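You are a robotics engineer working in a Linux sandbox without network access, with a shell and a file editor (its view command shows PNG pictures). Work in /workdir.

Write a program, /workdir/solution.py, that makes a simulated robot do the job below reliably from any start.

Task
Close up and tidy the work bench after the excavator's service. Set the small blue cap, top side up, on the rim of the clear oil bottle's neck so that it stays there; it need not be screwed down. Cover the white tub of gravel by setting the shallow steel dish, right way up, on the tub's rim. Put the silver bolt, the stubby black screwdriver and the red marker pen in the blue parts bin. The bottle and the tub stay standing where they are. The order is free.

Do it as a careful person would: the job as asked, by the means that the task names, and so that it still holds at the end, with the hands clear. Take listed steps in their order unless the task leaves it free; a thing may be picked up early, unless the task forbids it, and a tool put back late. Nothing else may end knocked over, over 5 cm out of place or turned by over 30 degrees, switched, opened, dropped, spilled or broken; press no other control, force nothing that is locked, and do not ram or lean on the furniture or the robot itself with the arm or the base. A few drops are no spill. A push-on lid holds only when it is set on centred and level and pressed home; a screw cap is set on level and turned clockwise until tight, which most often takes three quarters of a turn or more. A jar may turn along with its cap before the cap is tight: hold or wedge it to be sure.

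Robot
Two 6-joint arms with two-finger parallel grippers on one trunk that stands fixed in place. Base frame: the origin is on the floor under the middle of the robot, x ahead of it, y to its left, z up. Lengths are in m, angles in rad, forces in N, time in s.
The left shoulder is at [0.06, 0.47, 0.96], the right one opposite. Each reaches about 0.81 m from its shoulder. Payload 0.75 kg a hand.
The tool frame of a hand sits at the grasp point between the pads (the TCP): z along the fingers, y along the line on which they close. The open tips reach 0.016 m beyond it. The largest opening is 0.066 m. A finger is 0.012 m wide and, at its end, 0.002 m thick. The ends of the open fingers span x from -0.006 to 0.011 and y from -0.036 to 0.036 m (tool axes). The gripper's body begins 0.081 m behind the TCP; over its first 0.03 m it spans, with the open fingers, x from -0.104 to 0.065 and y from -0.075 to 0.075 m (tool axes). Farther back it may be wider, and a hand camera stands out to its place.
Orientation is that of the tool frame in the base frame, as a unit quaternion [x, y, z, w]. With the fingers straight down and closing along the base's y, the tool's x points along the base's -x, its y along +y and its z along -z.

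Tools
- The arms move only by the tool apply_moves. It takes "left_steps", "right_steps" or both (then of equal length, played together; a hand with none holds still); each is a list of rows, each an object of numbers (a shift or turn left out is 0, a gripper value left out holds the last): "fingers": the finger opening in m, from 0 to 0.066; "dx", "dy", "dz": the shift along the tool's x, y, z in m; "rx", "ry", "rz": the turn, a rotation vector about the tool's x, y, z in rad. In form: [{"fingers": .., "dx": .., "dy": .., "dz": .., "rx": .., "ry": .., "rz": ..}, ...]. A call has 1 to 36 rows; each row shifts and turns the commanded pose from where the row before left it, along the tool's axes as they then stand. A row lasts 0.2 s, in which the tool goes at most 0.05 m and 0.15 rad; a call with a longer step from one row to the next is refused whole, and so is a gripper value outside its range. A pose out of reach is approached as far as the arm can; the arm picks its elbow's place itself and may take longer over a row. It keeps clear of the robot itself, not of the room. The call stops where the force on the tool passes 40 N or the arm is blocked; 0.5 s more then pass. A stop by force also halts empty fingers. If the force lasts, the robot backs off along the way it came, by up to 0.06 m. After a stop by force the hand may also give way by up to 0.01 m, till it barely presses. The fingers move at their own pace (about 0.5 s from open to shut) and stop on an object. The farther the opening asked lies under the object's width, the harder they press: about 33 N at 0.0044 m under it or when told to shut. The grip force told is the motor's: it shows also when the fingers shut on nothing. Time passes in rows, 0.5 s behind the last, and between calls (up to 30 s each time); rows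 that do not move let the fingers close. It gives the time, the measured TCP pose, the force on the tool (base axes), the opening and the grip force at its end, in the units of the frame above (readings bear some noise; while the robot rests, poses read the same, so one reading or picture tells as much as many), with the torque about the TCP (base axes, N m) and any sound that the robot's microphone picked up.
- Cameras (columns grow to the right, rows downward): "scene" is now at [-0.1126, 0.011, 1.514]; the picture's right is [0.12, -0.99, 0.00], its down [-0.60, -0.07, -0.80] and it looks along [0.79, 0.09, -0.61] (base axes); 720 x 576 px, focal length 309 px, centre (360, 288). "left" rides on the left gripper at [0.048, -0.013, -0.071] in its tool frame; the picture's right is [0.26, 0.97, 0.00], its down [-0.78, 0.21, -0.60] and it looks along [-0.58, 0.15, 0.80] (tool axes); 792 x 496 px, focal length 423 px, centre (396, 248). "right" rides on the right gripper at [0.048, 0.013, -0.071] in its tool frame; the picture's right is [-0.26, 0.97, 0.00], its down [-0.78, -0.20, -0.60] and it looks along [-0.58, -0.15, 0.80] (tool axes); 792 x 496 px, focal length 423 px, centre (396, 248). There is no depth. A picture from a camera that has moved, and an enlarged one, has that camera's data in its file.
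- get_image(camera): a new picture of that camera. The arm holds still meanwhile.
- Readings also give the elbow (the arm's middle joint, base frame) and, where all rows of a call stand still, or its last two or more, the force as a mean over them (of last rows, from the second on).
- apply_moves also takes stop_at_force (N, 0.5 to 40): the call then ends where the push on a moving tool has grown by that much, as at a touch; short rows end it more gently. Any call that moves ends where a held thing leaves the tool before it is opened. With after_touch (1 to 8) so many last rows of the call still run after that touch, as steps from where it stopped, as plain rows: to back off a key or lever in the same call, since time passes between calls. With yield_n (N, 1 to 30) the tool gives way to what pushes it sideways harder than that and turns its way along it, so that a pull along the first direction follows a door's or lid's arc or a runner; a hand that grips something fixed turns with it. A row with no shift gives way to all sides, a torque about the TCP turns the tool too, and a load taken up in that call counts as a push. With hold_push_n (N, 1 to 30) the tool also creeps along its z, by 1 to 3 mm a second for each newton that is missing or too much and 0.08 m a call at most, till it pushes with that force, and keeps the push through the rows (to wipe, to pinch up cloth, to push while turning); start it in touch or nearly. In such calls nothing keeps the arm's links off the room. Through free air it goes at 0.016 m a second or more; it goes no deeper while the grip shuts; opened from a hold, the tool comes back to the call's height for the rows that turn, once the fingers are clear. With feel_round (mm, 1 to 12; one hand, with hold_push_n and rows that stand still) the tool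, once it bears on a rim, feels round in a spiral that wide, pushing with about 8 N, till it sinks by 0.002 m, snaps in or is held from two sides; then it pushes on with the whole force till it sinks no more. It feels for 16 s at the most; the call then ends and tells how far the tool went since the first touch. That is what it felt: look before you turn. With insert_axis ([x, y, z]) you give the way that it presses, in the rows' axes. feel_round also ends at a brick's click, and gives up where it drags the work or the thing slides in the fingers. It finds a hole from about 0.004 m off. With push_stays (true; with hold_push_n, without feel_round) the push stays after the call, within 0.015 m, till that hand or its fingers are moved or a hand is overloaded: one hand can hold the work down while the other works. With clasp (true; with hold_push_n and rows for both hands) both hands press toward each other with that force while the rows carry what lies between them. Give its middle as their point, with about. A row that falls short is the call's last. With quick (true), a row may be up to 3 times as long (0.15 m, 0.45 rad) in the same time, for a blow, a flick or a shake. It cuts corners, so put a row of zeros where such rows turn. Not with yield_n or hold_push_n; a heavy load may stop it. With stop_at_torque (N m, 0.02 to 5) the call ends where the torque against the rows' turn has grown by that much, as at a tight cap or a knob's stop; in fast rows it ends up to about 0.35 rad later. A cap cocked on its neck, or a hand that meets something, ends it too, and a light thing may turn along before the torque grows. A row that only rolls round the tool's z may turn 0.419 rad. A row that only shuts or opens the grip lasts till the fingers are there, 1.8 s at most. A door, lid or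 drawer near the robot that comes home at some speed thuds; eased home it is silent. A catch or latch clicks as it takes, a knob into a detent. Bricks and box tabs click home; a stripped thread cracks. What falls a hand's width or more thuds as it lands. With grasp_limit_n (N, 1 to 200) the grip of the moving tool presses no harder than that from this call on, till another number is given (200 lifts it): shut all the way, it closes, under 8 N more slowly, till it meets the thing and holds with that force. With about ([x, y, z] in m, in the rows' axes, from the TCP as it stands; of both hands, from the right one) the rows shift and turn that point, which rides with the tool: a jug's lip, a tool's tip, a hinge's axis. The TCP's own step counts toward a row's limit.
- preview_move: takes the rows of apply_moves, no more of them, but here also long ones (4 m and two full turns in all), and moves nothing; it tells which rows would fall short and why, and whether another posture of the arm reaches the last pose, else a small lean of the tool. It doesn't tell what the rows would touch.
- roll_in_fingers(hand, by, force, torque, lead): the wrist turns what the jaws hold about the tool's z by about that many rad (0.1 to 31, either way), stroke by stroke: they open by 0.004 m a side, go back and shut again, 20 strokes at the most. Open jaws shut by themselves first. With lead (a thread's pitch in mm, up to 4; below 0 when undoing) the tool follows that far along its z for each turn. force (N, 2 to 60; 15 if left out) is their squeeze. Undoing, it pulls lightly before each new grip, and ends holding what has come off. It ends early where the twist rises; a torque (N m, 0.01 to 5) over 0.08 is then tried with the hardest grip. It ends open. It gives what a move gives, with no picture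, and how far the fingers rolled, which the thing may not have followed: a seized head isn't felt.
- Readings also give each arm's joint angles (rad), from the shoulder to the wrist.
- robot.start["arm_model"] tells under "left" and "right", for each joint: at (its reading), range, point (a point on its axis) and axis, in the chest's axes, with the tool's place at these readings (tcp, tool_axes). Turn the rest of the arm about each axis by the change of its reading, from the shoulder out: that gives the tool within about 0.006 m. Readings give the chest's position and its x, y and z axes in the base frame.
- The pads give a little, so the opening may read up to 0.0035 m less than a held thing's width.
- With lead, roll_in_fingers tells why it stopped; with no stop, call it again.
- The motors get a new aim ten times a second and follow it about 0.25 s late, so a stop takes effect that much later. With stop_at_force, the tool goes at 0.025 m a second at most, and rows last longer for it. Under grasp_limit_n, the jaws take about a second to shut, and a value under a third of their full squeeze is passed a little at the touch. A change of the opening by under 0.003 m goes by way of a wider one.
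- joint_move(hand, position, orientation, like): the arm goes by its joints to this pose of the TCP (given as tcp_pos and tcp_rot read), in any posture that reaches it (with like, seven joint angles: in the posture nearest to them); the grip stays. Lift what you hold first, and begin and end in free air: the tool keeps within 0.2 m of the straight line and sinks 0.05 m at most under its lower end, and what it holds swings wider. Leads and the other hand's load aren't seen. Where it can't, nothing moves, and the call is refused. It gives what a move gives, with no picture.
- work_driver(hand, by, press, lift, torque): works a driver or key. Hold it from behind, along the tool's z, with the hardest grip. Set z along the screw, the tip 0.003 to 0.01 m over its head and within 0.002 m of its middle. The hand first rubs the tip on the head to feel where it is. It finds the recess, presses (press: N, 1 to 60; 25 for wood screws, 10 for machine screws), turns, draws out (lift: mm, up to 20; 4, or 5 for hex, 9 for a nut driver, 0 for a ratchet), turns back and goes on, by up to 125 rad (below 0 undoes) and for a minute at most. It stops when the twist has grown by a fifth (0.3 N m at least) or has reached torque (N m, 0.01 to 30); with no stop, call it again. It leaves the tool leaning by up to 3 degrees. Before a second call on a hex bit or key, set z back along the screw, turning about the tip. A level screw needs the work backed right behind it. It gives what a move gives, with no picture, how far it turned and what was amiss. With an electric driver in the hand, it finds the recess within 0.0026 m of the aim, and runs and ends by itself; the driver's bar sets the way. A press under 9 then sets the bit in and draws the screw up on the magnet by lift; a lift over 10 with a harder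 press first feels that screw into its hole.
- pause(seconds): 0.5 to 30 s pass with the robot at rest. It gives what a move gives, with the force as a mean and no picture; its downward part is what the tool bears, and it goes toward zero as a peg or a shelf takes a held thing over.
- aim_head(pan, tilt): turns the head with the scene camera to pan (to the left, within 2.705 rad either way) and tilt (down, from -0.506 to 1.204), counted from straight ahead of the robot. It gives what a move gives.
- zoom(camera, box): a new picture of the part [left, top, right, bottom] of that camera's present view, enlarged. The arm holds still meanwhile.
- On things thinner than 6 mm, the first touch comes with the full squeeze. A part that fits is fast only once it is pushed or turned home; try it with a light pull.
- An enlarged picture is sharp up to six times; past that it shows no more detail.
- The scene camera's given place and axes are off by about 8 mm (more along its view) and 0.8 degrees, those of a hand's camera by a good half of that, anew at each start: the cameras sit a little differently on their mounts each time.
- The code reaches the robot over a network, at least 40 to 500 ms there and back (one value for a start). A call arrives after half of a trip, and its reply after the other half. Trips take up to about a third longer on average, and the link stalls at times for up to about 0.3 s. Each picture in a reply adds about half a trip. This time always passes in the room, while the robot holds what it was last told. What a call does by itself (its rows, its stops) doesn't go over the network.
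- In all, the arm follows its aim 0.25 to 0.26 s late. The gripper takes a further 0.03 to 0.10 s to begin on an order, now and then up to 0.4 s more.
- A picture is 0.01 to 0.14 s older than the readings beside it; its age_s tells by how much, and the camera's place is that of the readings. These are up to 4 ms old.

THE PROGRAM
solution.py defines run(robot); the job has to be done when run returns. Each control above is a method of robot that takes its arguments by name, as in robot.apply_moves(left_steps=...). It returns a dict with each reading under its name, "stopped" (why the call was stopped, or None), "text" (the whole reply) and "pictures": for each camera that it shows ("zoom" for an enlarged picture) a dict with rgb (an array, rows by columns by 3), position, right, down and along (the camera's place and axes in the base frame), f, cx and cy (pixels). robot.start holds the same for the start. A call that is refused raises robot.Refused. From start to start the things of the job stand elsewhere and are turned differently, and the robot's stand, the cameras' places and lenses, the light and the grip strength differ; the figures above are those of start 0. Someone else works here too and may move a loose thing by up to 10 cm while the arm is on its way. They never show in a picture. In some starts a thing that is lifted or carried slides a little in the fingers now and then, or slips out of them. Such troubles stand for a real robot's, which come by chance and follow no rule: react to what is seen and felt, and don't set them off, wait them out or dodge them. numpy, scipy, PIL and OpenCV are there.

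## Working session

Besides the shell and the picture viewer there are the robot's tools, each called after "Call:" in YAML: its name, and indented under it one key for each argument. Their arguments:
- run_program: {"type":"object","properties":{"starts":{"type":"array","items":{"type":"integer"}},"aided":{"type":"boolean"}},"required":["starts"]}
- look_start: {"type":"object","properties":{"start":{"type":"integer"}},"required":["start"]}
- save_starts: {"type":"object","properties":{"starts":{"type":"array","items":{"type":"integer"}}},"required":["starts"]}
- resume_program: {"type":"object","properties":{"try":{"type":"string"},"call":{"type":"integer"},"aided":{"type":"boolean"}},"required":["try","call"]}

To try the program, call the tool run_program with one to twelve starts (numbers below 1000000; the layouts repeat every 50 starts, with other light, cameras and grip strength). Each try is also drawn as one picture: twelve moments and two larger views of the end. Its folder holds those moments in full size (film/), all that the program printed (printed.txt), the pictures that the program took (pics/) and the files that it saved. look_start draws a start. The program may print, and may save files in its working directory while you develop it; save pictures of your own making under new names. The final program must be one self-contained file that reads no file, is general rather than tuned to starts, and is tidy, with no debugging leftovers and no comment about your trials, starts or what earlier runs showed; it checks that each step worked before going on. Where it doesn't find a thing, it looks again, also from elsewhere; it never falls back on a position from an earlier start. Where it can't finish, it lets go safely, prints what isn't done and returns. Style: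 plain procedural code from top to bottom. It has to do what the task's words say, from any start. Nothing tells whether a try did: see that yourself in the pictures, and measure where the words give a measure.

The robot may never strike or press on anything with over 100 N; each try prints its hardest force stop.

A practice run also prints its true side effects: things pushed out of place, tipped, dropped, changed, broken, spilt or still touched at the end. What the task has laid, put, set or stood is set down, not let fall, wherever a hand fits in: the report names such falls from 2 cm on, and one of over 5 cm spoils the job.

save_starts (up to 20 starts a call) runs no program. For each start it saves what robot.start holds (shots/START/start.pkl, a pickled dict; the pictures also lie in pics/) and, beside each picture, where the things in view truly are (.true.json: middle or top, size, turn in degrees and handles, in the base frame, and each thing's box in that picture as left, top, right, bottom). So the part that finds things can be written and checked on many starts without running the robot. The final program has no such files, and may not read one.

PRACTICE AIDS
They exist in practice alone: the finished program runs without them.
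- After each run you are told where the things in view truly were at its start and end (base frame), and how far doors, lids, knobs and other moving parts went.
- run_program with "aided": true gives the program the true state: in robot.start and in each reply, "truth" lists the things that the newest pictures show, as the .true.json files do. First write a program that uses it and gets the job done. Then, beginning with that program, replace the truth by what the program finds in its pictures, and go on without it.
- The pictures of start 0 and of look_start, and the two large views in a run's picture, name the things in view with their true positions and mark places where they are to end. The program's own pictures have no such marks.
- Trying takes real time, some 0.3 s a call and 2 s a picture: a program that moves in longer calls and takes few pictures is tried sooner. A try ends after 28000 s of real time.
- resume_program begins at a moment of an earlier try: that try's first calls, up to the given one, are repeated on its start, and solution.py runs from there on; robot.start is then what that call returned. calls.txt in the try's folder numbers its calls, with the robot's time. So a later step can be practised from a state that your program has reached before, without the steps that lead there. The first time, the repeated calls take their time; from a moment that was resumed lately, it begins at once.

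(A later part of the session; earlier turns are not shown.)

Call:
run_program:
  starts: [4,5,6,7,8,9,10,11]
  aided: true

```text
start 4: the program ran to its end; ended at 589 s after 348 calls; force stops 0; side effects: none; picture: runs/013_start4/film.png
truly, at the start (base frame, m): lid middle [0.49, -0.35, 0.908], turned -90.0 degrees; bottle of hydraulic oil middle [0.335, -0.176, 0.994], turned 46.0 degrees; steel parts dish middle [0.57, 0.11, 0.921], turned -90.0 degrees; tub of model gravel middle [0.503, -0.077, 0.943], turned 114.0 degrees; marker pen middle [0.433, 0.487, 0.909], turned 151.0 degrees; parts bin middle [0.438, 0.299, 0.962], turned -85.0 degrees; stubby screwdriver middle [0.35, 0.151, 0.916], turned 76.0 degrees; bolt middle [0.356, 0.021, 0.909], turned -88.0 degrees
truly, at the end (base frame, m): lid middle [0.335, -0.176, 1.086], turned -57.0 degrees; bottle of hydraulic oil middle [0.335, -0.176, 0.994], turned 46.0 degrees; steel parts dish middle [0.506, -0.076, 0.996], turned -117.0 degrees; tub of model gravel middle [0.503, -0.077, 0.943], turned 114.0 degrees; marker pen middle [0.413, 0.295, 0.913], turned -56.0 degrees; parts bin middle [0.438, 0.299, 0.962], turned -85.0 degrees; stubby screwdriver middle [0.465, 0.307, 0.92], turned -82.0 degrees; bolt middle [0.379, 0.274, 0.913], turned -86.0 degrees; left bench drawer middle [0.468, 0.365, 0.789], slid to 0.0 (shut 0.0, open 0.34)
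truly, parts that move: left bench drawer slides from 0 (shut) to 340 (open) mm: 0 at the start, 0 to 0 on the way, 0 at the end; kitchen scale tare button slides from 0 (shut) to 2 (open) mm: -0 at the start, -0 to -0 on the way, -0 at the end; charger start key slides from 0 (shut) to 2 (open) mm: -0 at the start, -0 to -0 on the way, -0 at the end; oil flow dial turns from -120 (shut) to 120 (open) degrees: 0 at the start, 0 to 0 on the way, 0 at the end; transmitter power switch slides from -12 (shut) to 0 (open) mm: -0 at the start, -0 to -0 on the way, -0 at the end; right stick turns from 0 (shut) to 25 (open) degrees: 0 at the start, 0 to 0 on the way, 0 at the end; right bench drawer slides from 0 (shut) to 340 (open) mm: 0 at the start, 0 to 0 on the way, 0 at the end; right stick sideways turns from 0 (shut) to 25 (open) degrees: -0 at the start, -0 to -0 on the way, -0 at the end
['marker', 'screwdriver', 'bolt', 'dish'] missing [] cpu 111 t 496.8
PLAN 284 cap right bottle 0.2 [ 0.09 -0.13 -0.25 -0.56  0.    0.    0.    0.56  0.    0.    0.    0.  ] T[cap 0.490 -0.350 0.908 yaw -90 tilt 0 @284]
   288 expect cap right sc 0.76 sh 1.00 there err [-4.6  0.9  0. ] yaw 0 tilt 0/0
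   290 aim [0.7 0.8] above 40.1
   295 lower left -1.0 T[cap 0.490 -0.350 0.908 yaw -90 tilt 0 @295] 
   298 aim [ 0.6 -0.5] above 5.6
   299 expect cap right sc 0.81 sh 1.00 there err [-4.8  0.6  0. ] yaw 0 tilt 0/0
   302 lower left -2.1 T[cap 0.490 -0.350 0.908 yaw -90 tilt 0 @302] 
   305 load cap True sc 0.79 sh 1.00 err [-5.4  0.4  1.5] yaw 0 tilt 1/0 gap 0.0319 [ 6.3  0.  15.7]
   308 load cap True sc 0.77 sh 1.00 err [-4.3  0.8  1.2] yaw 0 tilt 9/10 gap 0.0321 [ 6.  -0.2 16.1]
   309 expect bottle None sc 0.79 sh 1.00 there err [-4.4  1.   0. ] yaw 0 tilt 0/0
   310 aim [-0.3 -0.5] above 43.2
   316 lower left -2.0 T[cap 0.334 -0.176 1.100 yaw -57 tilt 1 @316] T[bottle 0.335 -0.176 0.994 yaw 46 tilt 0 @316]
   316 aim [0.7 0.9] above 6.0
   317 load cap True sc 0.75 sh 1.00 err [-4.6  0.7  1.4] yaw 0 tilt 1/1 gap 0.0321 [ 6.  -0.2 16.1]
   317 neck sc 0.90 sh 0.48 [-0.1 -0.3  0.9]
   317 lower left 0.5 T[cap 0.334 -0.176 1.100 yaw -57 tilt 1 @317] T[bottle 0.335 -0.176 0.994 yaw 46 tilt 0 @317]
   322 aim [-0.8 -1.4] above 3.1
   323 load cap True sc 0.73 sh 1.00 err [-4.5  0.4  1.4] yaw 0 tilt 1/1 gap 0.0318 [ 6.  -0.2 16.1]
   323 neck sc 0.90 sh 0.38 [-0.2 -0.3  0.8]
   323 lower left -0.4 T[cap 0.333 -0.178 1.099 yaw -57 tilt 1 @323] T[bottle 0.335 -0.176 0.994 yaw 46 tilt 0 @323]
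   328 aim [1.1 0.7] above 3.7
   329 load cap True sc 0.74 sh 1.00 err [-4.6  0.3  1.4] yaw 0 tilt 1/1 gap 0.0318 [ 6.  -0.2 16.1]
   329 neck sc 0.90 sh 0.48 [-0.2 -0.3  0.7]
   329 lower left -0.3 T[cap 0.335 -0.176 1.099 yaw -57 tilt 1 @329] T[bottle 0.335 -0.176 0.994 yaw 46 tilt 0 @329]
   330 aim [0.4 0.1] above 3.3
   334 lower left -0.1 T[cap 0.337 -0.175 1.089 yaw -57 tilt 1 @334] T[bottle 0.335 -0.176 0.994 yaw 46 tilt 0 @334]
   336 let go T[cap 0.335 -0.176 1.086 yaw -57 tilt 0 @336] T[bottle 0.335 -0.176 0.994 yaw 46 tilt 0 @336]
   339 on rim cap err [-4.5  0.6  0.8] yaw 0 tilt 0/0 True T[cap 0.335 -0.176 1.086 yaw -57 tilt 0 @339] T[bottle 0.335 -0.176 0.994 yaw 46 tilt 0 @339]
   348 expect tub None sc 0.84 sh 0.29 hidden err [-4.8  0.7 -0.5] yaw 0 tilt 0/0
   348 survey ['marker', 'screwdriver', 'bolt', 'dish', 'cap'] missing [] cpu 123 t 584.2
All done.

start 5: the program ran to its end; ended at 462 s after 316 calls; force stops 1, the hardest at 40 N; side effects: none; picture: runs/013_start5/film.png
truly, at the start (base frame, m): lid middle [0.54, -0.45, 0.908], turned -90.0 degrees; bottle of hydraulic oil middle [0.42, -0.379, 0.994], turned 154.0 degrees; steel parts dish middle [0.62, 0.01, 0.921], turned -90.0 degrees; tub of model gravel middle [0.58, -0.171, 0.943], turned -50.0 degrees; marker pen middle [0.416, 0.358, 0.909], turned -174.0 degrees; parts bin middle [0.576, 0.228, 0.962], turned -87.0 degrees; stubby screwdriver middle [0.474, 0.091, 0.916], turned -165.0 degrees; bolt middle [0.467, -0.014, 0.909], turned -100.0 degrees; kitchen scale tare button middle [0.634, 0.405, 0.919], slid to -0.0 (shut 0.0, open 0.002)
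truly, at the end (base frame, m): lid middle [0.421, -0.378, 1.086], turned -145.0 degrees; bottle of hydraulic oil middle [0.421, -0.378, 0.994], turned 154.0 degrees; steel parts dish middle [0.583, -0.171, 0.996], turned -120.0 degrees; tub of model gravel middle [0.58, -0.171, 0.943], turned -50.0 degrees; marker pen middle [0.56, 0.223, 0.913], turned 130.0 degrees; parts bin middle [0.576, 0.228, 0.962], turned -87.0 degrees; stubby screwdriver middle [0.605, 0.227, 0.925], turned -103.0 degrees; bolt middle [0.511, 0.194, 0.911], turned -78.0 degrees
truly, parts that move: kitchen scale tare button slides from 0 (shut) to 2 (open) mm: -0 at the start, -0 to -0 on the way, -0 at the end; left bench drawer slides from 0 (shut) to 340 (open) mm: 0 at the start, 0 to 0 on the way, 0 at the end; charger start key slides from 0 (shut) to 2 (open) mm: -0 at the start, -0 to -0 on the way, -0 at the end; right bench drawer slides from 0 (shut) to 340 (open) mm: 0 at the start, 0 to 0 on the way, 0 at the end; right stick sideways turns from 0 (shut) to 25 (open) degrees: -0 at the start, -0 to -0 on the way, -0 at the end; left stick sideways turns from 0 (shut) to 25 (open) degrees: -0 at the start, -0 to -0 on the way, -0 at the end
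62]
   262 aim [-0.1 -0.8] above 7.8
   263 load cap True sc 0.80 sh 1.00 err [ 0.5 -1.5  0.6] yaw 0 tilt 3/3 gap 0.0323 [ 6.4  0.2 17.6]
   263 neck sc 0.87 sh 0.61 [-0.8  0.3  0.4]
   264 lower left 0.3 T[cap 0.420 -0.381 1.100 yaw -145 tilt 3 @264] T[bottle 0.420 -0.379 0.994 yaw 154 tilt 0 @264]
   269 aim [1.1 0.5] above 3.3
   270 load cap True sc 0.80 sh 1.00 err [ 0.5 -1.1  0.8] yaw 0 tilt 2/3 gap 0.0323 [ 6.4  0.2 17.6]
   270 neck sc 0.88 sh 0.58 [-0.9  0.1  0.2]
   270 lower left -0.4 T[cap 0.420 -0.379 1.099 yaw -145 tilt 3 @270] T[bottle 0.420 -0.379 0.994 yaw 154 tilt 0 @270]
   275 aim [-0.2 -0.1] above 2.9
   276 load cap True sc 0.80 sh 1.00 err [ 0.5 -1.7  0.9] yaw 0 tilt 2/2 gap 0.0323 [ 6.4  0.2 17.6]
   276 neck sc 0.89 sh 0.54 [-1.1  0.3  0.3]
   276 lower left -1.4 T[cap 0.419 -0.379 1.098 yaw -145 tilt 2 @276] T[bottle 0.420 -0.379 0.994 yaw 154 tilt 0 @276]
   276 aim [-0. -0.] above 2.6
   278 lower left 7.0 T[cap 0.422 -0.378 1.097 yaw -145 tilt 3 @278] T[bottle 0.420 -0.379 0.994 yaw 154 tilt 0 @278]
   279 load cap True sc 0.81 sh 1.00 err [ 0.5 -1.9  0.4] yaw 0 tilt 2/3 gap 0.0323 [ 6.4  0.2 17.6]
   279 neck sc 0.88 sh 0.58 [-1.   0.2  0.5]
   286 lower left -2.0 T[cap 0.421 -0.378 1.098 yaw -145 tilt 3 @286] T[bottle 0.420 -0.379 0.994 yaw 154 tilt 0 @286]
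   288 aim [-0.3  0.2] above 1.7
   289 load cap True sc 0.80 sh 1.00 err [ 0.7 -1.6  1.5] yaw 0 tilt 1/2 gap 0.0323 [ 6.4  0.2 17.6]
   289 neck sc 0.89 sh 0.54 [-0.4  0.1 -0.1]
   289 lower left -1.4 T[cap 0.419 -0.379 1.097 yaw -145 tilt 2 @289] T[bottle 0.420 -0.379 0.994 yaw 154 tilt 0 @289]
   294 aim [0.6 0.5] above 2.6
   295 load cap True sc 0.80 sh 1.00 err [ 0.7 -1.1  1.1] yaw 0 tilt 2/2 gap 0.0323 [ 6.4  0.2 17.6]
   295 neck sc 0.88 sh 0.55 [-0.4  0.2 -0.3]
   295 lower left -1.6 T[cap 0.420 -0.379 1.097 yaw -145 tilt 2 @295] T[bottle 0.420 -0.379 0.994 yaw 154 tilt 0 @295]
   298 aim [0.  0.2] above 2.0
   302 lower left -0.8 T[cap 0.423 -0.378 1.088 yaw -145 tilt 1 @302] T[bottle 0.422 -0.378 0.994 yaw 154 tilt 1 @302]
   304 let go T[cap 0.421 -0.378 1.086 yaw -145 tilt 0 @304] T[bottle 0.421 -0.378 0.994 yaw 154 tilt 0 @304]
   307 on rim cap err [ 2.2 -2.1 -1. ] yaw 0 tilt 1/0 True T[cap 0.421 -0.378 1.086 yaw -145 tilt 0 @307] T[bottle 0.421 -0.378 0.994 yaw 154 tilt 0 @307]
   316 expect tub None sc 0.85 sh 0.30 hidden err [ 1.6 -1.5 -0.5] yaw 0 tilt 0/0
   316 survey ['marker', 'screwdriver', 'bolt', 'dish', 'cap'] missing [] cpu 118 t 460.1
All done.

start 6: the program ran to its end; ended at 491 s after 304 calls; force stops 0; side effects: none; picture: runs/013_start6/film.png
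truly, at the start (base frame, m): lid middle [0.49, -0.4, 0.908], turned -90.0 degrees; bottle of hydraulic oil middle [0.44, -0.235, 0.994], turned -74.0 degrees; steel parts dish middle [0.559, 0.066, 0.921], turned -72.0 degrees; tub of model gravel middle [0.49, -0.1, 0.943], turned -90.0 degrees; marker pen middle [0.399, 0.557, 0.909], turned -24.0 degrees; parts bin middle [0.427, 0.358, 0.962], turned -164.0 degrees; stubby screwdriver middle [0.393, 0.015, 0.916], turned 103.0 degrees; bolt middle [0.321, 0.032, 0.909], turned -97.0 degrees; left bench drawer middle [0.468, 0.315, 0.789], slid to 0.0 (shut 0.0, open 0.34); kitchen scale middle [0.67, 0.51, 0.909], turned -90.0 degrees
truly, at the end (base frame, m): lid middle [0.44, -0.235, 1.086], turned -69.0 degrees; bottle of hydraulic oil middle [0.44, -0.235, 0.994], turned -74.0 degrees; steel parts dish middle [0.493, -0.102, 0.996], turned -124.0 degrees; tub of model gravel middle [0.49, -0.1, 0.943], turned -90.0 degrees; parts bin middle [0.44, 0.27, 0.962], turned -164.0 degrees
truly, parts that move: left bench drawer slides from 0 (shut) to 340 (open) mm: 0 at the start, 0 to 0 on the way, 0 at the end; kitchen scale tare button slides from 0 (shut) to 2 (open) mm: -0 at the start, -0 to -0 on the way, -0 at the end; charger start key slides from 0 (shut) to 2 (open) mm: -0 at the start, -0 to -0 on the way, -0 at the end; right bench drawer slides from 0 (shut) to 340 (open) mm: 0 at the start, 0 to 0 on the way, 0 at the end; oil flow dial turns from -120 (shut) to 120 (open) degrees: 0 at the start, 0 to 0 on the way, 0 at the end; transmitter power switch slides from -12 (shut) to 0 (open) mm: -0 at the start, -0 to -0 on the way, -0 at the end; right stick turns from 0 (shut) to 25 (open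) degrees: 0 at the start, 0 to 0 on the way, 0 at the end; right stick sideways turns from 0 (shut) to 25 (open) degrees: -0 at the start, -0 to -0 on the way, -0 at the end
40] T[tub 0.490 -0.100 0.943 yaw -90 tilt 0 @240]
   245 on rim dish err [ 2.8  0.5 -0.1] yaw 0 tilt 1/0 True T[dish 0.493 -0.102 0.996 yaw -124 tilt 0 @245] T[tub 0.490 -0.100 0.943 yaw -90 tilt 0 @245]
   254 expect tub None sc 0.85 sh 0.29 hidden err [ 3.   0.3 -0.5] yaw 0 tilt 0/0
   254 survey ['marker', 'screwdriver', 'bolt', 'dish'] missing [] cpu 114 t 428.2
PLAN 254 cap right bottle 0.2 [-0.95  0.57 -0.25 -0.47  0.    0.    0.    0.39  0.    0.    0.    0.  ] T[cap 0.490 -0.400 0.908 yaw -90 tilt 0 @254]
   258 expect cap right sc 0.79 sh 1.00 there err [ 3.7 -0.   0. ] yaw 0 tilt 0/0
   259 aim [0.2 0.9] above 34.4
   263 lower left 0.6 T[cap 0.490 -0.400 0.908 yaw -90 tilt 0 @263] 
   263 aim [-0.2  0.4] above 8.6
   264 expect cap right sc 0.79 sh 1.00 there err [ 3.7 -0.   0. ] yaw 0 tilt 0/0
   267 lower left -1.4 T[cap 0.490 -0.400 0.908 yaw -90 tilt 0 @267] 
   270 load cap True sc 0.77 sh 1.00 err [2.6 0.1 1.3] yaw 0 tilt 1/0 gap 0.032 [ 4.5 -0.1 15.3]
   274 load cap True sc 0.71 sh 1.00 err [ 2.9 -1.   1.1] yaw 0 tilt 6/7 gap 0.032 [ 4.3 -0.4 15.6]
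   275 expect bottle None sc 0.76 sh 1.00 there err [3.4 0.1 0. ] yaw 0 tilt 0/0
   275 aim [-1.5  0.3] above 40.8
   279 lower left -1.3 T[cap 0.433 -0.237 1.101 yaw -69 tilt 3 @279] T[bottle 0.440 -0.235 0.994 yaw -74 tilt 0 @279]
   280 aim [-0.6 -0.5] above 8.2
   281 load cap True sc 0.73 sh 1.00 err [ 3.1 -0.8  0.3] yaw 0 tilt 3/4 gap 0.032 [ 4.4 -0.6 15.7]
   281 neck sc 0.89 sh 0.57 [-0.5 -0.7  0.7]
   283 lower left -0.1 T[cap 0.439 -0.234 1.100 yaw -69 tilt 4 @283] T[bottle 0.440 -0.235 0.994 yaw -74 tilt 0 @283]
   285 aim [ 0. -0.] above 3.2
   286 load cap True sc 0.73 sh 1.00 err [ 3.7 -1.   0.8] yaw 0 tilt 3/3 gap 0.032 [ 4.4 -0.6 15.7]
   286 neck sc 0.89 sh 0.54 [-0.3 -0.7  0.5]
   286 lower left -0.7 T[cap 0.438 -0.235 1.099 yaw -69 tilt 3 @286] T[bottle 0.440 -0.235 0.994 yaw -74 tilt 0 @286]
   286 aim [-0.3 -0. ] above 3.3
   289 lower left -0.3 T[cap 0.441 -0.235 1.090 yaw -69 tilt 2 @289] T[bottle 0.440 -0.235 0.994 yaw -74 tilt 0 @289]
   291 let go T[cap 0.440 -0.235 1.086 yaw -69 tilt 0 @291] T[bottle 0.440 -0.235 0.994 yaw -74 tilt 0 @291]
   295 on rim cap err [4.  0.1 0.1] yaw 0 tilt 0/0 True T[cap 0.440 -0.235 1.086 yaw -69 tilt 0 @295] T[bottle 0.440 -0.235 0.994 yaw -74 tilt 0 @295]
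   304 expect tub None sc 0.85 sh 0.29 hidden err [ 2.9  0.3 -0.5] yaw 0 tilt 0/0
   304 survey ['marker', 'screwdriver', 'bolt', 'dish', 'cap'] missing [] cpu 123 t 488.2
All done.

start 7: the program ran to its end; ended at 450 s after 294 calls; force stops 0; side effects: none; picture: runs/013_start7/film.png
truly, at the start (base frame, m): lid middle [0.44, -0.4, 0.908], turned -90.0 degrees; bottle of hydraulic oil middle [0.38, -0.22, 0.994], turned 8.0 degrees; steel parts dish middle [0.51, 0.06, 0.921], turned -90.0 degrees; tub of model gravel middle [0.493, -0.089, 0.943], turned -4.0 degrees; marker pen middle [0.418, 0.507, 0.909], turned -143.0 degrees; parts bin middle [0.435, 0.292, 0.962], turned -88.0 degrees; stubby screwdriver middle [0.29, 0.123, 0.916], turned 110.0 degrees; bolt middle [0.331, -0.051, 0.909], turned -138.0 degrees; kitchen scale tare button middle [0.534, 0.455, 0.919], slid to -0.0 (shut 0.0, open 0.002); kitchen scale middle [0.62, 0.51, 0.909], turned -90.0 degrees; left bench drawer middle [0.418, 0.315, 0.789], slid to 0.0 (shut 0.0, open 0.34); right bench drawer middle [0.418, -0.27, 0.789], slid to 0.0 (shut 0.0, open 0.34)
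truly, at the end (base frame, m): lid middle [0.381, -0.219, 1.086], turned -64.0 degrees; bottle of hydraulic oil middle [0.381, -0.219, 0.994], turned 8.0 degrees; steel parts dish middle [0.496, -0.087, 0.996], turned -109.0 degrees; tub of model gravel middle [0.493, -0.089, 0.943], turned -4.0 degrees; marker pen middle [0.429, 0.294, 0.913], turned 127.0 degrees; parts bin middle [0.434, 0.291, 0.962], turned -88.0 degrees; stubby screwdriver middle [0.372, 0.289, 0.92], turned 99.0 degrees; bolt middle [0.471, 0.315, 0.913], turned 77.0 degrees; kitchen scale tare button middle [0.534, 0.455, 0.919], slid to -0.0 (shut 0.0, open 0.002); kitchen scale middle [0.62, 0.51, 0.909], turned -90.0 degrees; left bench drawer middle [0.418, 0.315, 0.789], slid to 0.0 (shut 0.0, open 0.34)
truly, parts that move: kitchen scale tare button slides from 0 (shut) to 2 (open) mm: -0 at the start, -0 to -0 on the way, -0 at the end; left bench drawer slides from 0 (shut) to 340 (open) mm: 0 at the start, 0 to 0 on the way, 0 at the end; right bench drawer slides from 0 (shut) to 340 (open) mm: 0 at the start, 0 to 0 on the way, 0 at the end; charger start key slides from 0 (shut) to 2 (open) mm: -0 at the start, -0 to -0 on the way, -0 at the end; oil flow dial turns from -120 (shut) to 120 (open) degrees: 0 at the start, 0 to 0 on the way, 0 at the end; transmitter power switch slides from -12 (shut) to 0 (open) mm: -0 at the start, -0 to -0 on the way, -0 at the end; right stick turns from 0 (shut) to 25 (open) degrees: 0 at the start, 0 to 0 on the way, 0 at the end; left stick turns from 0 (shut) to 25 (open) degrees: 0 at the start, 0 to 0 on the way, 0 at the end
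0 @229] T[tub 0.493 -0.089 0.943 yaw -4 tilt 0 @229]
   233 on rim dish err [ 1.6 -0.1  0.6] yaw 0 tilt 1/0 True T[dish 0.496 -0.087 0.996 yaw -109 tilt 0 @233] T[tub 0.493 -0.089 0.943 yaw -4 tilt 0 @233]
   243 expect tub None sc 0.84 sh 0.29 hidden err [ 1.4 -0.6 -0.5] yaw 0 tilt 0/0
   243 survey ['marker', 'screwdriver', 'bolt', 'dish'] missing [] cpu 105 t 387.5
PLAN 243 cap right bottle 0.2 [-0.94  0.6  -0.25  0.12  0.    0.    0.    0.48  0.    0.    0.    0.  ] T[cap 0.440 -0.400 0.908 yaw -90 tilt 0 @243]
   246 expect cap right sc 0.77 sh 1.00 there err [ 1.9 -0.1  0. ] yaw 0 tilt 0/0
   247 aim [-0.7 -0.2] above 44.8
   252 lower left -1.6 T[cap 0.440 -0.400 0.908 yaw -90 tilt 0 @252] 
   253 aim [0.8 0.1] above 5.8
   254 expect cap right sc 0.80 sh 1.00 there err [ 2.5 -0.3  0. ] yaw 0 tilt 0/0
   256 lower left 0.5 T[cap 0.440 -0.400 0.908 yaw -90 tilt 0 @256] 
   259 load cap True sc 0.78 sh 1.00 err [ 2.  -0.7  0.9] yaw 0 tilt 1/0 gap 0.0326 [ 7.   0.1 17.6]
   263 load cap True sc 0.71 sh 1.00 err [ 1.9 -1.4  0.6] yaw 0 tilt 7/8 gap 0.0326 [ 7.   0.1 17.6]
   264 expect bottle None sc 0.74 sh 1.00 there err [ 2.  -0.4  0. ] yaw 0 tilt 0/0
   266 aim [ 0.8 -1.7] above 41.7
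   269 lower left 0.3 T[cap 0.377 -0.222 1.103 yaw -64 tilt 3 @269] T[bottle 0.380 -0.220 0.994 yaw 8 tilt 0 @269]
   269 aim [0.1 0.3] above 8.3
   270 load cap True sc 0.76 sh 1.00 err [ 1.4 -1.2  1. ] yaw 0 tilt 2/3 gap 0.0326 [ 7.1  0.1 17.2]
   270 neck sc 0.88 sh 0.50 [ 0.3 -0.2  0.2]
   274 lower left -1.8 T[cap 0.379 -0.221 1.097 yaw -64 tilt 2 @274] T[bottle 0.380 -0.220 0.994 yaw 8 tilt 0 @274]
   275 aim [ 0.1 -0.1] above 1.3
   276 load cap True sc 0.77 sh 1.00 err [ 1.2 -0.8  1.6] yaw 0 tilt 2/2 gap 0.0326 [ 7.1  0.1 17.2]
   276 neck sc 0.88 sh 0.50 [ 0.2  0.1 -0. ]
   276 lower left -2.4 T[cap 0.380 -0.220 1.096 yaw -64 tilt 2 @276] T[bottle 0.380 -0.220 0.994 yaw 8 tilt 0 @276]
   276 aim [0.1 0.2] above 1.6
   279 lower left -0.5 T[cap 0.384 -0.217 1.088 yaw -64 tilt 2 @279] T[bottle 0.382 -0.218 0.994 yaw 8 tilt 1 @279]
   281 let go T[cap 0.381 -0.219 1.086 yaw -64 tilt 0 @281] T[bottle 0.381 -0.219 0.994 yaw 8 tilt 0 @281]
   285 on rim cap err [ 3.1 -0.2 -0.3] yaw 0 tilt 2/0 True T[cap 0.381 -0.219 1.086 yaw -64 tilt 0 @285] T[bottle 0.381 -0.219 0.994 yaw 8 tilt 0 @285]
   294 expect tub None sc 0.84 sh 0.29 hidden err [ 1.9 -0.2 -0.5] yaw 0 tilt 0/0
   294 survey ['marker', 'screwdriver', 'bolt', 'dish', 'cap'] missing [] cpu 114 t 448.1
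All done.

start 8: the program ran to its end; ended at 673 s after 344 calls; force stops 0; side effects: none; picture: runs/013_start8/film.png
truly, at the start (base frame, m): lid middle [0.49, -0.25, 0.908], turned -90.0 degrees; bottle of hydraulic oil middle [0.461, -0.097, 0.994], turned 78.0 degrees; steel parts dish middle [0.592, 0.199, 0.921], turned -176.0 degrees; tub of model gravel middle [0.544, 0.036, 0.943], turned 82.0 degrees; marker pen middle [0.354, 0.449, 0.909], turned -77.0 degrees; parts bin middle [0.562, 0.404, 0.962], turned 72.0 degrees; stubby screwdriver middle [0.324, 0.227, 0.916], turned 98.0 degrees; bolt middle [0.434, 0.17, 0.909], turned -115.0 degrees
truly, at the end (base frame, m): lid middle [0.461, -0.097, 1.086], turned -82.0 degrees; bottle of hydraulic oil middle [0.461, -0.097, 0.994], turned 78.0 degrees; steel parts dish middle [0.548, 0.034, 0.996], turned 108.0 degrees; tub of model gravel middle [0.544, 0.036, 0.943], turned 82.0 degrees; parts bin middle [0.563, 0.404, 0.962], turned 72.0 degrees; stubby screwdriver middle [0.611, 0.394, 0.92], turned -106.0 degrees; left bench drawer middle [0.468, 0.465, 0.789], slid to 0.0 (shut 0.0, open 0.34)
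truly, parts that move: left bench drawer slides from 0 (shut) to 340 (open) mm: 0 at the start, 0 to 0 on the way, 0 at the end; kitchen scale tare button slides from 0 (shut) to 2 (open) mm: -0 at the start, -0 to -0 on the way, -0 at the end; right bench drawer slides from 0 (shut) to 340 (open) mm: 0 at the start, 0 to 0 on the way, 0 at the end; charger start key slides from 0 (shut) to 2 (open) mm: -0 at the start, -0 to -0 on the way, -0 at the end; oil flow dial turns from -120 (shut) to 120 (open) degrees: 0 at the start, 0 to 0 on the way, 0 at the end; right stick turns from 0 (shut) to 25 (open) degrees: 0 at the start, 0 to 0 on the way, 0 at the end; transmitter power switch slides from -12 (shut) to 0 (open) mm: -0 at the start, -0 to -0 on the way, -0 at the end; right stick sideways turns from 0 (shut) to 25 (open) degrees: -0 at the start, -0 to -0 on the way, -0 at the end
 0.034 0.996 yaw 108 tilt 0 @264] T[tub 0.544 0.036 0.943 yaw 82 tilt 0 @264]
   269 on rim dish err [1.3 2.1 0.1] yaw 0 tilt 2/0 True T[dish 0.548 0.034 0.996 yaw 108 tilt 0 @269] T[tub 0.544 0.036 0.943 yaw 82 tilt 0 @269]
   278 expect dish None sc 0.53 sh 1.00 there err [-1.8  3.8  0.2] yaw 0 tilt 2/0
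   278 survey ['marker', 'screwdriver', 'bolt', 'dish'] missing [] cpu 121 t 557.2
PLAN 278 cap right bottle 0.5 [ 0.15 -0.95 -0.42 -0.38  0.    0.    0.    0.28  0.    0.    0.    0.  ] T[cap 0.490 -0.250 0.908 yaw -90 tilt 0 @278]
   282 expect cap right sc 0.79 sh 1.00 there err [3.2 3.6 0. ] yaw 0 tilt 0/0
   283 aim [0.4 1.4] above 39.2
   288 lower left -2.2 T[cap 0.490 -0.250 0.908 yaw -90 tilt 0 @288] 
   289 aim [-0.2  0.5] above 3.9
   290 expect cap right sc 0.78 sh 1.00 there err [3.5 3.3 0. ] yaw 0 tilt 0/0
   292 lower left -0.2 T[cap 0.490 -0.250 0.908 yaw -90 tilt 0 @292] 
   295 load cap True sc 0.79 sh 1.00 err [1.7 2.5 1.2] yaw 0 tilt 0/0 gap 0.0324 [ 8.  -0.2 16.7]
   298 load cap True sc 0.76 sh 1.00 err [1.1 2.1 1. ] yaw 0 tilt 3/4 gap 0.0326 [11.2 -0.  22.5]
   299 expect bottle None sc 0.81 sh 1.00 there err [1.7 3.2 0. ] yaw 0 tilt 0/0
   301 aim [1.  0.1] above 34.7
   305 lower left 0.3 T[cap 0.461 -0.098 1.102 yaw -83 tilt 2 @305] T[bottle 0.461 -0.097 0.994 yaw 78 tilt 0 @305]
   305 aim [ 0.5 -0.9] above 8.3
   306 load cap True sc 0.76 sh 1.00 err [1.5 2.3 1.3] yaw 0 tilt 2/2 gap 0.0326 [11.3 -0.2 22.6]
   306 neck sc 0.86 sh 0.66 [-0.3 -0.7  0.9]
   307 lower left -0.7 T[cap 0.462 -0.097 1.100 yaw -83 tilt 2 @307] T[bottle 0.461 -0.097 0.994 yaw 78 tilt 0 @307]
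   309 aim [ 0.  -0.3] above 0.5
   310 load cap True sc 0.76 sh 1.00 err [1.3 2.4 0.7] yaw 0 tilt 2/2 gap 0.0326 [11.3 -0.2 22.6]
   310 neck sc 0.90 sh 0.58 [-0.4 -0.6  1.1]
   321 lower left 0.2 T[cap 0.459 -0.098 1.100 yaw -82 tilt 2 @321] T[bottle 0.461 -0.097 0.994 yaw 78 tilt 0 @321]
   326 aim [0.  0.2] above 1.0
   330 lower left 0.3 T[cap 0.462 -0.096 1.090 yaw -83 tilt 2 @330] T[bottle 0.461 -0.097 0.994 yaw 78 tilt 0 @330]
   332 let go T[cap 0.461 -0.097 1.086 yaw -82 tilt 0 @332] T[bottle 0.461 -0.097 0.994 yaw 78 tilt 0 @332]
   335 on rim cap err [1.7 3.2 1. ] yaw 0 tilt 0/0 True T[cap 0.461 -0.097 1.086 yaw -82 tilt 0 @335] T[bottle 0.461 -0.097 0.994 yaw 78 tilt 0 @335]
   344 expect dish None sc 0.52 sh 1.00 there err [-1.6  3.9  0.2] yaw 0 tilt 2/0
   344 survey ['marker', 'screwdriver', 'bolt', 'dish', 'cap'] missing [] cpu 134 t 666.3
All done.

start 9: the program ran to its end; ended at 513 s after 291 calls; force stops 3, the hardest at 40 N; side effects: none; picture: runs/013_start9/film.png
truly, at the start (base frame, m): lid middle [0.49, -0.55, 0.908], turned -90.0 degrees; bottle of hydraulic oil middle [0.529, -0.434, 0.994], turned -85.0 degrees; steel parts dish middle [0.57, -0.09, 0.921], turned -90.0 degrees; tub of model gravel middle [0.43, -0.298, 0.943], turned -105.0 degrees; marker pen middle [0.367, 0.395, 0.909], turned 82.0 degrees; parts bin middle [0.486, 0.146, 0.962], turned 91.0 degrees; stubby screwdriver middle [0.341, 0.008, 0.916], turned -17.0 degrees; bolt middle [0.366, -0.187, 0.909], turned 164.0 degrees
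truly, at the end (base frame, m): lid middle [0.529, -0.434, 1.086], turned -93.0 degrees; bottle of hydraulic oil middle [0.529, -0.434, 0.994], turned -85.0 degrees; steel parts dish middle [0.433, -0.3, 0.996], turned -101.0 degrees; tub of model gravel middle [0.43, -0.298, 0.943], turned -105.0 degrees; marker pen middle [0.484, 0.145, 0.913], turned 53.0 degrees; parts bin middle [0.486, 0.146, 0.962], turned 91.0 degrees; stubby screwdriver middle [0.547, 0.142, 0.92], turned 76.0 degrees; bolt middle [0.464, 0.17, 0.913], turned -96.0 degrees; kitchen scale tare button middle [0.584, 0.305, 0.919], slid to -0.0 (shut 0.0, open 0.002); right bench drawer middle [0.468, -0.42, 0.789], slid to 0.0 (shut 0.0, open 0.34)
truly, parts that move: right bench drawer slides from 0 (shut) to 340 (open) mm: 0 at the start, 0 to 0 on the way, 0 at the end; kitchen scale tare button slides from 0 (shut) to 2 (open) mm: -0 at the start, -0 to -0 on the way, -0 at the end; charger start key slides from 0 (shut) to 2 (open) mm: -0 at the start, -0 to -0 on the way, -0 at the end; left bench drawer slides from 0 (shut) to 340 (open) mm: 0 at the start, 0 to 0 on the way, 0 at the end; oil flow dial turns from -120 (shut) to 120 (open) degrees: 0 at the start, 0 to 0 on the way, 0 at the end; right stick sideways turns from 0 (shut) to 25 (open) degrees: -0 at the start, -0 to -0 on the way, -0 at the end; right stick turns from 0 (shut) to 25 (open) degrees: 0 at the start, 0 to 0 on the way, 0 at the end; right track lever turns from 0 (shut) to 25 (open) degrees: 0 at the start, 0 to 0 on the way, 0 at the end
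0 @219] T[tub 0.430 -0.298 0.943 yaw -105 tilt 0 @219]
   224 on rim dish err [2.4 1.7 1.2] yaw 0 tilt 2/0 True T[dish 0.433 -0.300 0.996 yaw -101 tilt 0 @224] T[tub 0.430 -0.298 0.943 yaw -105 tilt 0 @224]
   233 expect tub None sc 0.86 sh 0.29 hidden err [ 1.7  0.3 -0.5] yaw 0 tilt 0/0
   233 survey ['marker', 'screwdriver', 'bolt', 'dish'] missing [] cpu 95 t 426.6
PLAN 233 cap right bottle 0.2 [ 0.04 -0.75 -0.25 -0.39  0.    0.    0.   -0.06  0.    0.    0.    0.  ] T[cap 0.490 -0.550 0.908 yaw -90 tilt 0 @233]
   236 expect cap right sc 0.76 sh 1.00 there err [1.8 0.2 0. ] yaw 0 tilt 0/0
   237 aim [-0.9 -0.6] above 38.5
   241 lower left 0.5 T[cap 0.490 -0.550 0.908 yaw -90 tilt 0 @241] 
   241 aim [-0.6  0.4] above 8.5
   242 expect cap right sc 0.77 sh 1.00 there err [1.6 0.3 0. ] yaw 0 tilt 0/0
   245 lower left -1.2 T[cap 0.490 -0.550 0.908 yaw -90 tilt 0 @245] 
   248 load cap True sc 0.78 sh 1.00 err [ 0.3 -0.1  0.9] yaw 0 tilt 1/1 gap 0.032 [ 5.4  0.  15.3]
   252 load cap True sc 0.73 sh 1.00 err [-0.   0.6  1.9] yaw 0 tilt 5/6 gap 0.032 [ 5.6  0.2 14.9]
   253 expect bottle None sc 0.70 sh 0.79 there err [ 2.3 -0.1  0. ] yaw 0 tilt 0/0
   254 aim [ 0.4 -0.7] above 39.6
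   259 lower left -0.4 T[cap 0.529 -0.435 1.101 yaw -91 tilt 2 @259] T[bottle 0.529 -0.434 0.994 yaw -85 tilt 0 @259]
   260 aim [-0.3 -0.7] above 5.7
   261 load cap True sc 0.77 sh 1.00 err [1.  0.8 1.7] yaw 0 tilt 1/2 gap 0.032 [ 5.4  0.1 15.2]
   261 neck sc 0.89 sh 0.53 [-1.5  0.4  0.7]
   261 lower left -0.0 T[cap 0.528 -0.435 1.099 yaw -92 tilt 2 @261] T[bottle 0.529 -0.434 0.994 yaw -85 tilt 0 @261]
   266 aim [-0.2  0.7] above 2.9
   267 load cap True sc 0.76 sh 1.00 err [0.5 0.1 1.7] yaw 0 tilt 1/1 gap 0.032 [ 5.4  0.1 15.2]
   267 neck sc 0.89 sh 0.52 [-1.7  0.6  0.7]
   267 lower left -1.0 T[cap 0.528 -0.433 1.098 yaw -92 tilt 1 @267] T[bottle 0.529 -0.434 0.994 yaw -85 tilt 0 @267]
   272 aim [0.2 0.6] above 2.5
   276 lower left 0.2 T[cap 0.532 -0.432 1.090 yaw -91 tilt 0 @276] T[bottle 0.530 -0.434 0.994 yaw -85 tilt 1 @276]
   278 let go T[cap 0.529 -0.434 1.086 yaw -93 tilt 0 @278] T[bottle 0.529 -0.434 0.994 yaw -85 tilt 0 @278]
   281 on rim cap err [ 2.2  0.5 -0.1] yaw 0 tilt 1/0 True T[cap 0.529 -0.434 1.086 yaw -93 tilt 0 @281] T[bottle 0.529 -0.434 0.994 yaw -85 tilt 0 @281]
   291 expect tub None sc 0.86 sh 0.29 hidden err [ 1.5  0.3 -0.5] yaw 0 tilt 0/0
   291 survey ['marker', 'screwdriver', 'bolt', 'dish', 'cap'] missing [] cpu 105 t 508.6
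All done.

start 10: the program ran to its end; ended at 581 s after 383 calls; force stops 0; side effects: none; picture: runs/013_start10/film.png
truly, at the start (base frame, m): lid middle [0.44, -0.4, 0.908], turned -90.0 degrees; bottle of hydraulic oil middle [0.335, -0.212, 0.994], turned 82.0 degrees; steel parts dish middle [0.525, 0.064, 0.921], turned -8.0 degrees; tub of model gravel middle [0.49, -0.13, 0.943], turned -80.0 degrees; marker pen middle [0.33, 0.498, 0.909], turned 151.0 degrees; parts bin middle [0.538, 0.304, 0.962], turned 89.0 degrees; stubby screwdriver middle [0.351, 0.079, 0.916], turned -160.0 degrees; bolt middle [0.335, -0.051, 0.909], turned -90.0 degrees; kitchen scale tare button middle [0.534, 0.455, 0.919], slid to -0.0 (shut 0.0, open 0.002); kitchen scale middle [0.62, 0.51, 0.909], turned -90.0 degrees; left bench drawer middle [0.418, 0.315, 0.789], slid to 0.0 (shut 0.0, open 0.34); right bench drawer middle [0.418, -0.27, 0.789], slid to 0.0 (shut 0.0, open 0.34)
truly, at the end (base frame, m): lid middle [0.336, -0.211, 1.086], turned -57.0 degrees; bottle of hydraulic oil middle [0.336, -0.211, 0.994], turned 82.0 degrees; steel parts dish middle [0.494, -0.129, 0.996], turned -37.0 degrees; tub of model gravel middle [0.49, -0.13, 0.943], turned -80.0 degrees; marker pen middle [0.543, 0.306, 0.913], turned 120.0 degrees; parts bin middle [0.538, 0.304, 0.962], turned 89.0 degrees; stubby screwdriver middle [0.502, 0.3, 0.92], turned 91.0 degrees; bolt middle [0.602, 0.325, 0.911], turned 80.0 degrees; kitchen scale tare button middle [0.534, 0.455, 0.919], slid to -0.0 (shut 0.0, open 0.002); kitchen scale middle [0.62, 0.51, 0.909], turned -90.0 degrees; left bench drawer middle [0.418, 0.315, 0.789], slid to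 0.0 (shut 0.0, open 0.34)
truly, parts that move: kitchen scale tare button slides from 0 (shut) to 2 (open) mm: -0 at the start, -0 to -0 on the way, -0 at the end; left bench drawer slides from 0 (shut) to 340 (open) mm: 0 at the start, 0 to 0 on the way, 0 at the end; right bench drawer slides from 0 (shut) to 340 (open) mm: 0 at the start, 0 to 0 on the way, 0 at the end; charger start key slides from 0 (shut) to 2 (open) mm: -0 at the start, -0 to -0 on the way, -0 at the end; oil flow dial turns from -120 (shut) to 120 (open) degrees: 0 at the start, 0 to 0 on the way, 0 at the end; transmitter power switch slides from -12 (shut) to 0 (open) mm: -0 at the start, -0 to -0 on the way, -0 at the end; right stick turns from 0 (shut) to 25 (open) degrees: 0 at the start, 0 to 0 on the way, 0 at the end; left stick turns from 0 (shut) to 25 (open) degrees: 0 at the start, 0 to 0 on the way, 0 at the end
7.3]
   306 neck sc 0.88 sh 0.57 [-0.8 -0.7  1.2]
   307 lower left -0.3 T[cap 0.334 -0.214 1.100 yaw -57 tilt 3 @307] T[bottle 0.335 -0.212 0.994 yaw 82 tilt 0 @307]
   312 aim [-0.3  0.6] above 2.6
   313 load cap True sc 0.77 sh 1.00 err [0.8 1.1 0.8] yaw 0 tilt 2/3 gap 0.0323 [ 5.5  0.1 17.3]
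   313 neck sc 0.89 sh 0.54 [-0.6 -0.5  0.6]
   313 lower left -0.8 T[cap 0.333 -0.212 1.099 yaw -57 tilt 3 @313] T[bottle 0.335 -0.212 0.994 yaw 82 tilt 0 @313]
   314 aim [-0.3  0.2] above 2.9
   318 lower left -1.2 T[cap 0.336 -0.211 1.088 yaw -57 tilt 2 @318] T[bottle 0.336 -0.211 0.994 yaw 82 tilt 0 @318]
   320 let go T[cap 0.336 -0.211 1.086 yaw -57 tilt 0 @320] T[bottle 0.336 -0.211 0.994 yaw 82 tilt 0 @320]
   323 on rim cap err [1.2 1.6 0.6] yaw 0 tilt 0/0 True T[cap 0.336 -0.211 1.086 yaw -57 tilt 0 @323] T[bottle 0.336 -0.211 0.994 yaw 82 tilt 0 @323]
   332 survey ['marker', 'screwdriver', 'bolt', 'cap'] missing [] cpu 133 t 512.7
PLAN 332 dish right tub 1.8 [ 0.4  -0.9  -0.63  0.63  0.    0.    0.   -0.49  0.    0.    0.    0.  ] T[dish 0.525 0.064 0.921 yaw -8 tilt 0 @332]
   336 expect dish right sc 0.60 sh 0.72 there err [-1.7  4.   0. ] yaw 0 tilt 0/0
   337 aim [-1.   0.2] above 28.4
   341 lower left -1.7 T[dish 0.525 0.064 0.921 yaw -8 tilt 0 @341] 
   342 aim [ 1.1 -0.1] above 5.9
   343 expect dish right sc 0.55 sh 0.54 there err [-1.7  3.5  0. ] yaw 0 tilt 0/0
   347 lower left -0.3 T[dish 0.525 0.064 0.921 yaw -8 tilt 0 @347] 
   350 load dish True sc 0.73 sh 0.39 err [-2.7  0.1  0.3] yaw 0 tilt 4/5 gap 0.0032 [ 29.  -54.7  40.2]
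   354 load dish True sc 0.66 sh 0.39 err [-1.3  0.8  0. ] yaw 0 tilt 5/5 gap 0.0032 [ 29.1 -55.3  41.3]
   355 expect tub None sc 0.77 sh 0.38 there err [ 1.1  2.8 -0.5] yaw 0 tilt 0/0
   356 aim [ 0.8 -0.1] above 38.8
   361 lower left -0.1 T[dish 0.493 -0.128 1.011 yaw -37 tilt 3 @361] T[tub 0.490 -0.130 0.943 yaw -80 tilt 0 @361]
   362 aim [ 0.9 -0. ] above 6.8
   366 lower left 14.7 T[dish 0.494 -0.130 0.996 yaw -37 tilt 1 @366] T[tub 0.490 -0.130 0.942 yaw -80 tilt 0 @366]
   368 let go T[dish 0.494 -0.129 0.996 yaw -37 tilt 0 @368] T[tub 0.490 -0.130 0.943 yaw -80 tilt 0 @368]
   373 on rim dish err [ 1.8  3.2 -1.7] yaw 0 tilt 1/0 True T[dish 0.494 -0.129 0.996 yaw -37 tilt 0 @373] T[tub 0.490 -0.130 0.943 yaw -80 tilt 0 @373]
   383 expect tub None sc 0.87 sh 0.29 hidden err [ 0.7  3.3 -0.5] yaw 0 tilt 0/0
   383 survey ['marker', 'screwdriver', 'bolt', 'dish', 'cap'] missing [] cpu 142 t 578.9
All done.

start 11: the program ran to its end; ended at 565 s after 327 calls; force stops 3, the hardest at 40 N; side effects: none; picture: runs/013_start11/film.png
truly, at the start (base frame, m): lid middle [0.54, -0.45, 0.908], turned -90.0 degrees; bottle of hydraulic oil middle [0.451, -0.294, 0.994], turned 51.0 degrees; steel parts dish middle [0.62, 0.01, 0.921], turned -90.0 degrees; tub of model gravel middle [0.598, -0.226, 0.943], turned 165.0 degrees; marker pen middle [0.409, 0.33, 0.909], turned 92.0 degrees; parts bin middle [0.57, 0.219, 0.962], turned -73.0 degrees; stubby screwdriver middle [0.41, 0.06, 0.916], turned -178.0 degrees; bolt middle [0.423, -0.062, 0.909], turned -66.0 degrees; kitchen scale tare button middle [0.634, 0.405, 0.919], slid to -0.0 (shut 0.0, open 0.002)
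truly, at the end (base frame, m): lid middle [0.451, -0.294, 1.086], turned -72.0 degrees; bottle of hydraulic oil middle [0.451, -0.294, 0.994], turned 51.0 degrees; steel parts dish middle [0.603, -0.223, 0.996], turned -140.0 degrees; tub of model gravel middle [0.598, -0.226, 0.943], turned 165.0 degrees; marker pen middle [0.555, 0.215, 0.913], turned 146.0 degrees; parts bin middle [0.57, 0.22, 0.962], turned -73.0 degrees; stubby screwdriver middle [0.595, 0.232, 0.92], turned -73.0 degrees; bolt middle [0.523, 0.172, 0.911], turned -42.0 degrees
truly, parts that move: kitchen scale tare button slides from 0 (shut) to 2 (open) mm: -0 at the start, -0 to -0 on the way, -0 at the end; left bench drawer slides from 0 (shut) to 340 (open) mm: 0 at the start, 0 to 0 on the way, 0 at the end; charger start key slides from 0 (shut) to 2 (open) mm: -0 at the start, -0 to -0 on the way, -0 at the end; right bench drawer slides from 0 (shut) to 340 (open) mm: 0 at the start, 0 to 0 on the way, 0 at the end; oil flow dial turns from -120 (shut) to 120 (open) degrees: 0 at the start, 0 to 0 on the way, 0 at the end; right stick sideways turns from 0 (shut) to 25 (open) degrees: -0 at the start, -0 to -0 on the way, -0 at the end; right stick turns from 0 (shut) to 25 (open) degrees: 0 at the start, 0 to 0 on the way, 0 at the end; left stick sideways turns from 0 (shut) to 25 (open) degrees: -0 at the start, -0 to -0 on the way, -0 at the end
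03 -0.223 0.996 yaw -140 tilt 0 @260] T[tub 0.598 -0.226 0.942 yaw 165 tilt 0 @260]
   262 let go T[dish 0.603 -0.223 0.996 yaw -140 tilt 0 @262] T[tub 0.598 -0.226 0.943 yaw 165 tilt 0 @262]
   265 miss 13
   267 on rim dish err [ 5.  -3.9 -2.2] yaw 0 tilt 1/0 True T[dish 0.603 -0.223 0.996 yaw -140 tilt 0 @267] T[tub 0.598 -0.226 0.943 yaw 165 tilt 0 @267]
   277 survey ['marker', 'screwdriver', 'bolt', 'dish'] missing [] cpu 105 t 489.5
PLAN 277 cap right bottle 0.2 [-0.99  0.39 -0.25 -0.53  0.    0.    0.    0.38  0.    0.    0.    0.  ] T[cap 0.540 -0.450 0.908 yaw -90 tilt 0 @277]
   280 expect cap right sc 0.79 sh 1.00 there err [ 0.  -5.1  0. ] yaw 0 tilt 0/0
   281 aim [-1.3 -1.4] above 36.5
   286 lower left -2.4 T[cap 0.540 -0.450 0.908 yaw -90 tilt 0 @286] 
   287 aim [0.4 0.5] above 5.4
   288 expect cap right sc 0.82 sh 1.00 there err [-0.2 -5.1  0. ] yaw 0 tilt 0/0
   290 lower left 0.7 T[cap 0.540 -0.450 0.908 yaw -90 tilt 0 @290] 
   293 load cap True sc 0.79 sh 1.00 err [-0.9 -5.3 -0.4] yaw 0 tilt 1/0 gap 0.0325 [ 6.2 -0.1 18.8]
   297 load cap True sc 0.76 sh 1.00 err [-0.2 -4.8  0.3] yaw 0 tilt 5/6 gap 0.0325 [ 6.7 -0.1 18.4]
   298 expect bottle None sc 0.80 sh 1.00 there err [ 1.4 -4.5  0. ] yaw 0 tilt 0/0
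   299 aim [-1.3  1. ] above 39.3
   304 lower left -1.7 T[cap 0.448 -0.294 1.102 yaw -68 tilt 3 @304] T[bottle 0.451 -0.294 0.994 yaw 51 tilt 0 @304]
   306 aim [-0.4  0.5] above 5.4
   307 load cap True sc 0.77 sh 1.00 err [-0.1 -5.1  0.2] yaw 0 tilt 2/3 gap 0.0325 [ 6.7 -0.  18.1]
   307 neck sc 0.88 sh 0.57 [-1.9 -1.1 -0.3]
   309 lower left -0.8 T[cap 0.450 -0.292 1.099 yaw -68 tilt 3 @309] T[bottle 0.451 -0.294 0.994 yaw 51 tilt 0 @309]
   310 aim [ 0.4 -0.2] above 2.4
   311 load cap True sc 0.77 sh 1.00 err [-0.3 -5.1 -0.1] yaw 0 tilt 1/3 gap 0.0325 [ 6.7 -0.  18.1]
   311 neck sc 0.88 sh 0.53 [-1.7 -1.1 -1.1]
   311 lower left -1.0 T[cap 0.451 -0.294 1.098 yaw -68 tilt 3 @311] T[bottle 0.451 -0.294 0.994 yaw 51 tilt 0 @311]
   311 aim [0.2 0.1] above 3.0
   313 lower left -0.2 T[cap 0.453 -0.294 1.089 yaw -68 tilt 2 @313] T[bottle 0.452 -0.294 0.994 yaw 51 tilt 1 @313]
   315 let go T[cap 0.451 -0.294 1.086 yaw -72 tilt 0 @315] T[bottle 0.451 -0.294 0.994 yaw 51 tilt 0 @315]
   318 on rim cap err [ 1.6 -4.2 -0.2] yaw 0 tilt 1/0 True T[cap 0.451 -0.294 1.086 yaw -72 tilt 0 @318] T[bottle 0.451 -0.294 0.994 yaw 51 tilt 0 @318]
   327 survey ['marker', 'screwdriver', 'bolt', 'dish', 'cap'] missing [] cpu 115 t 559.9
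All done.
```

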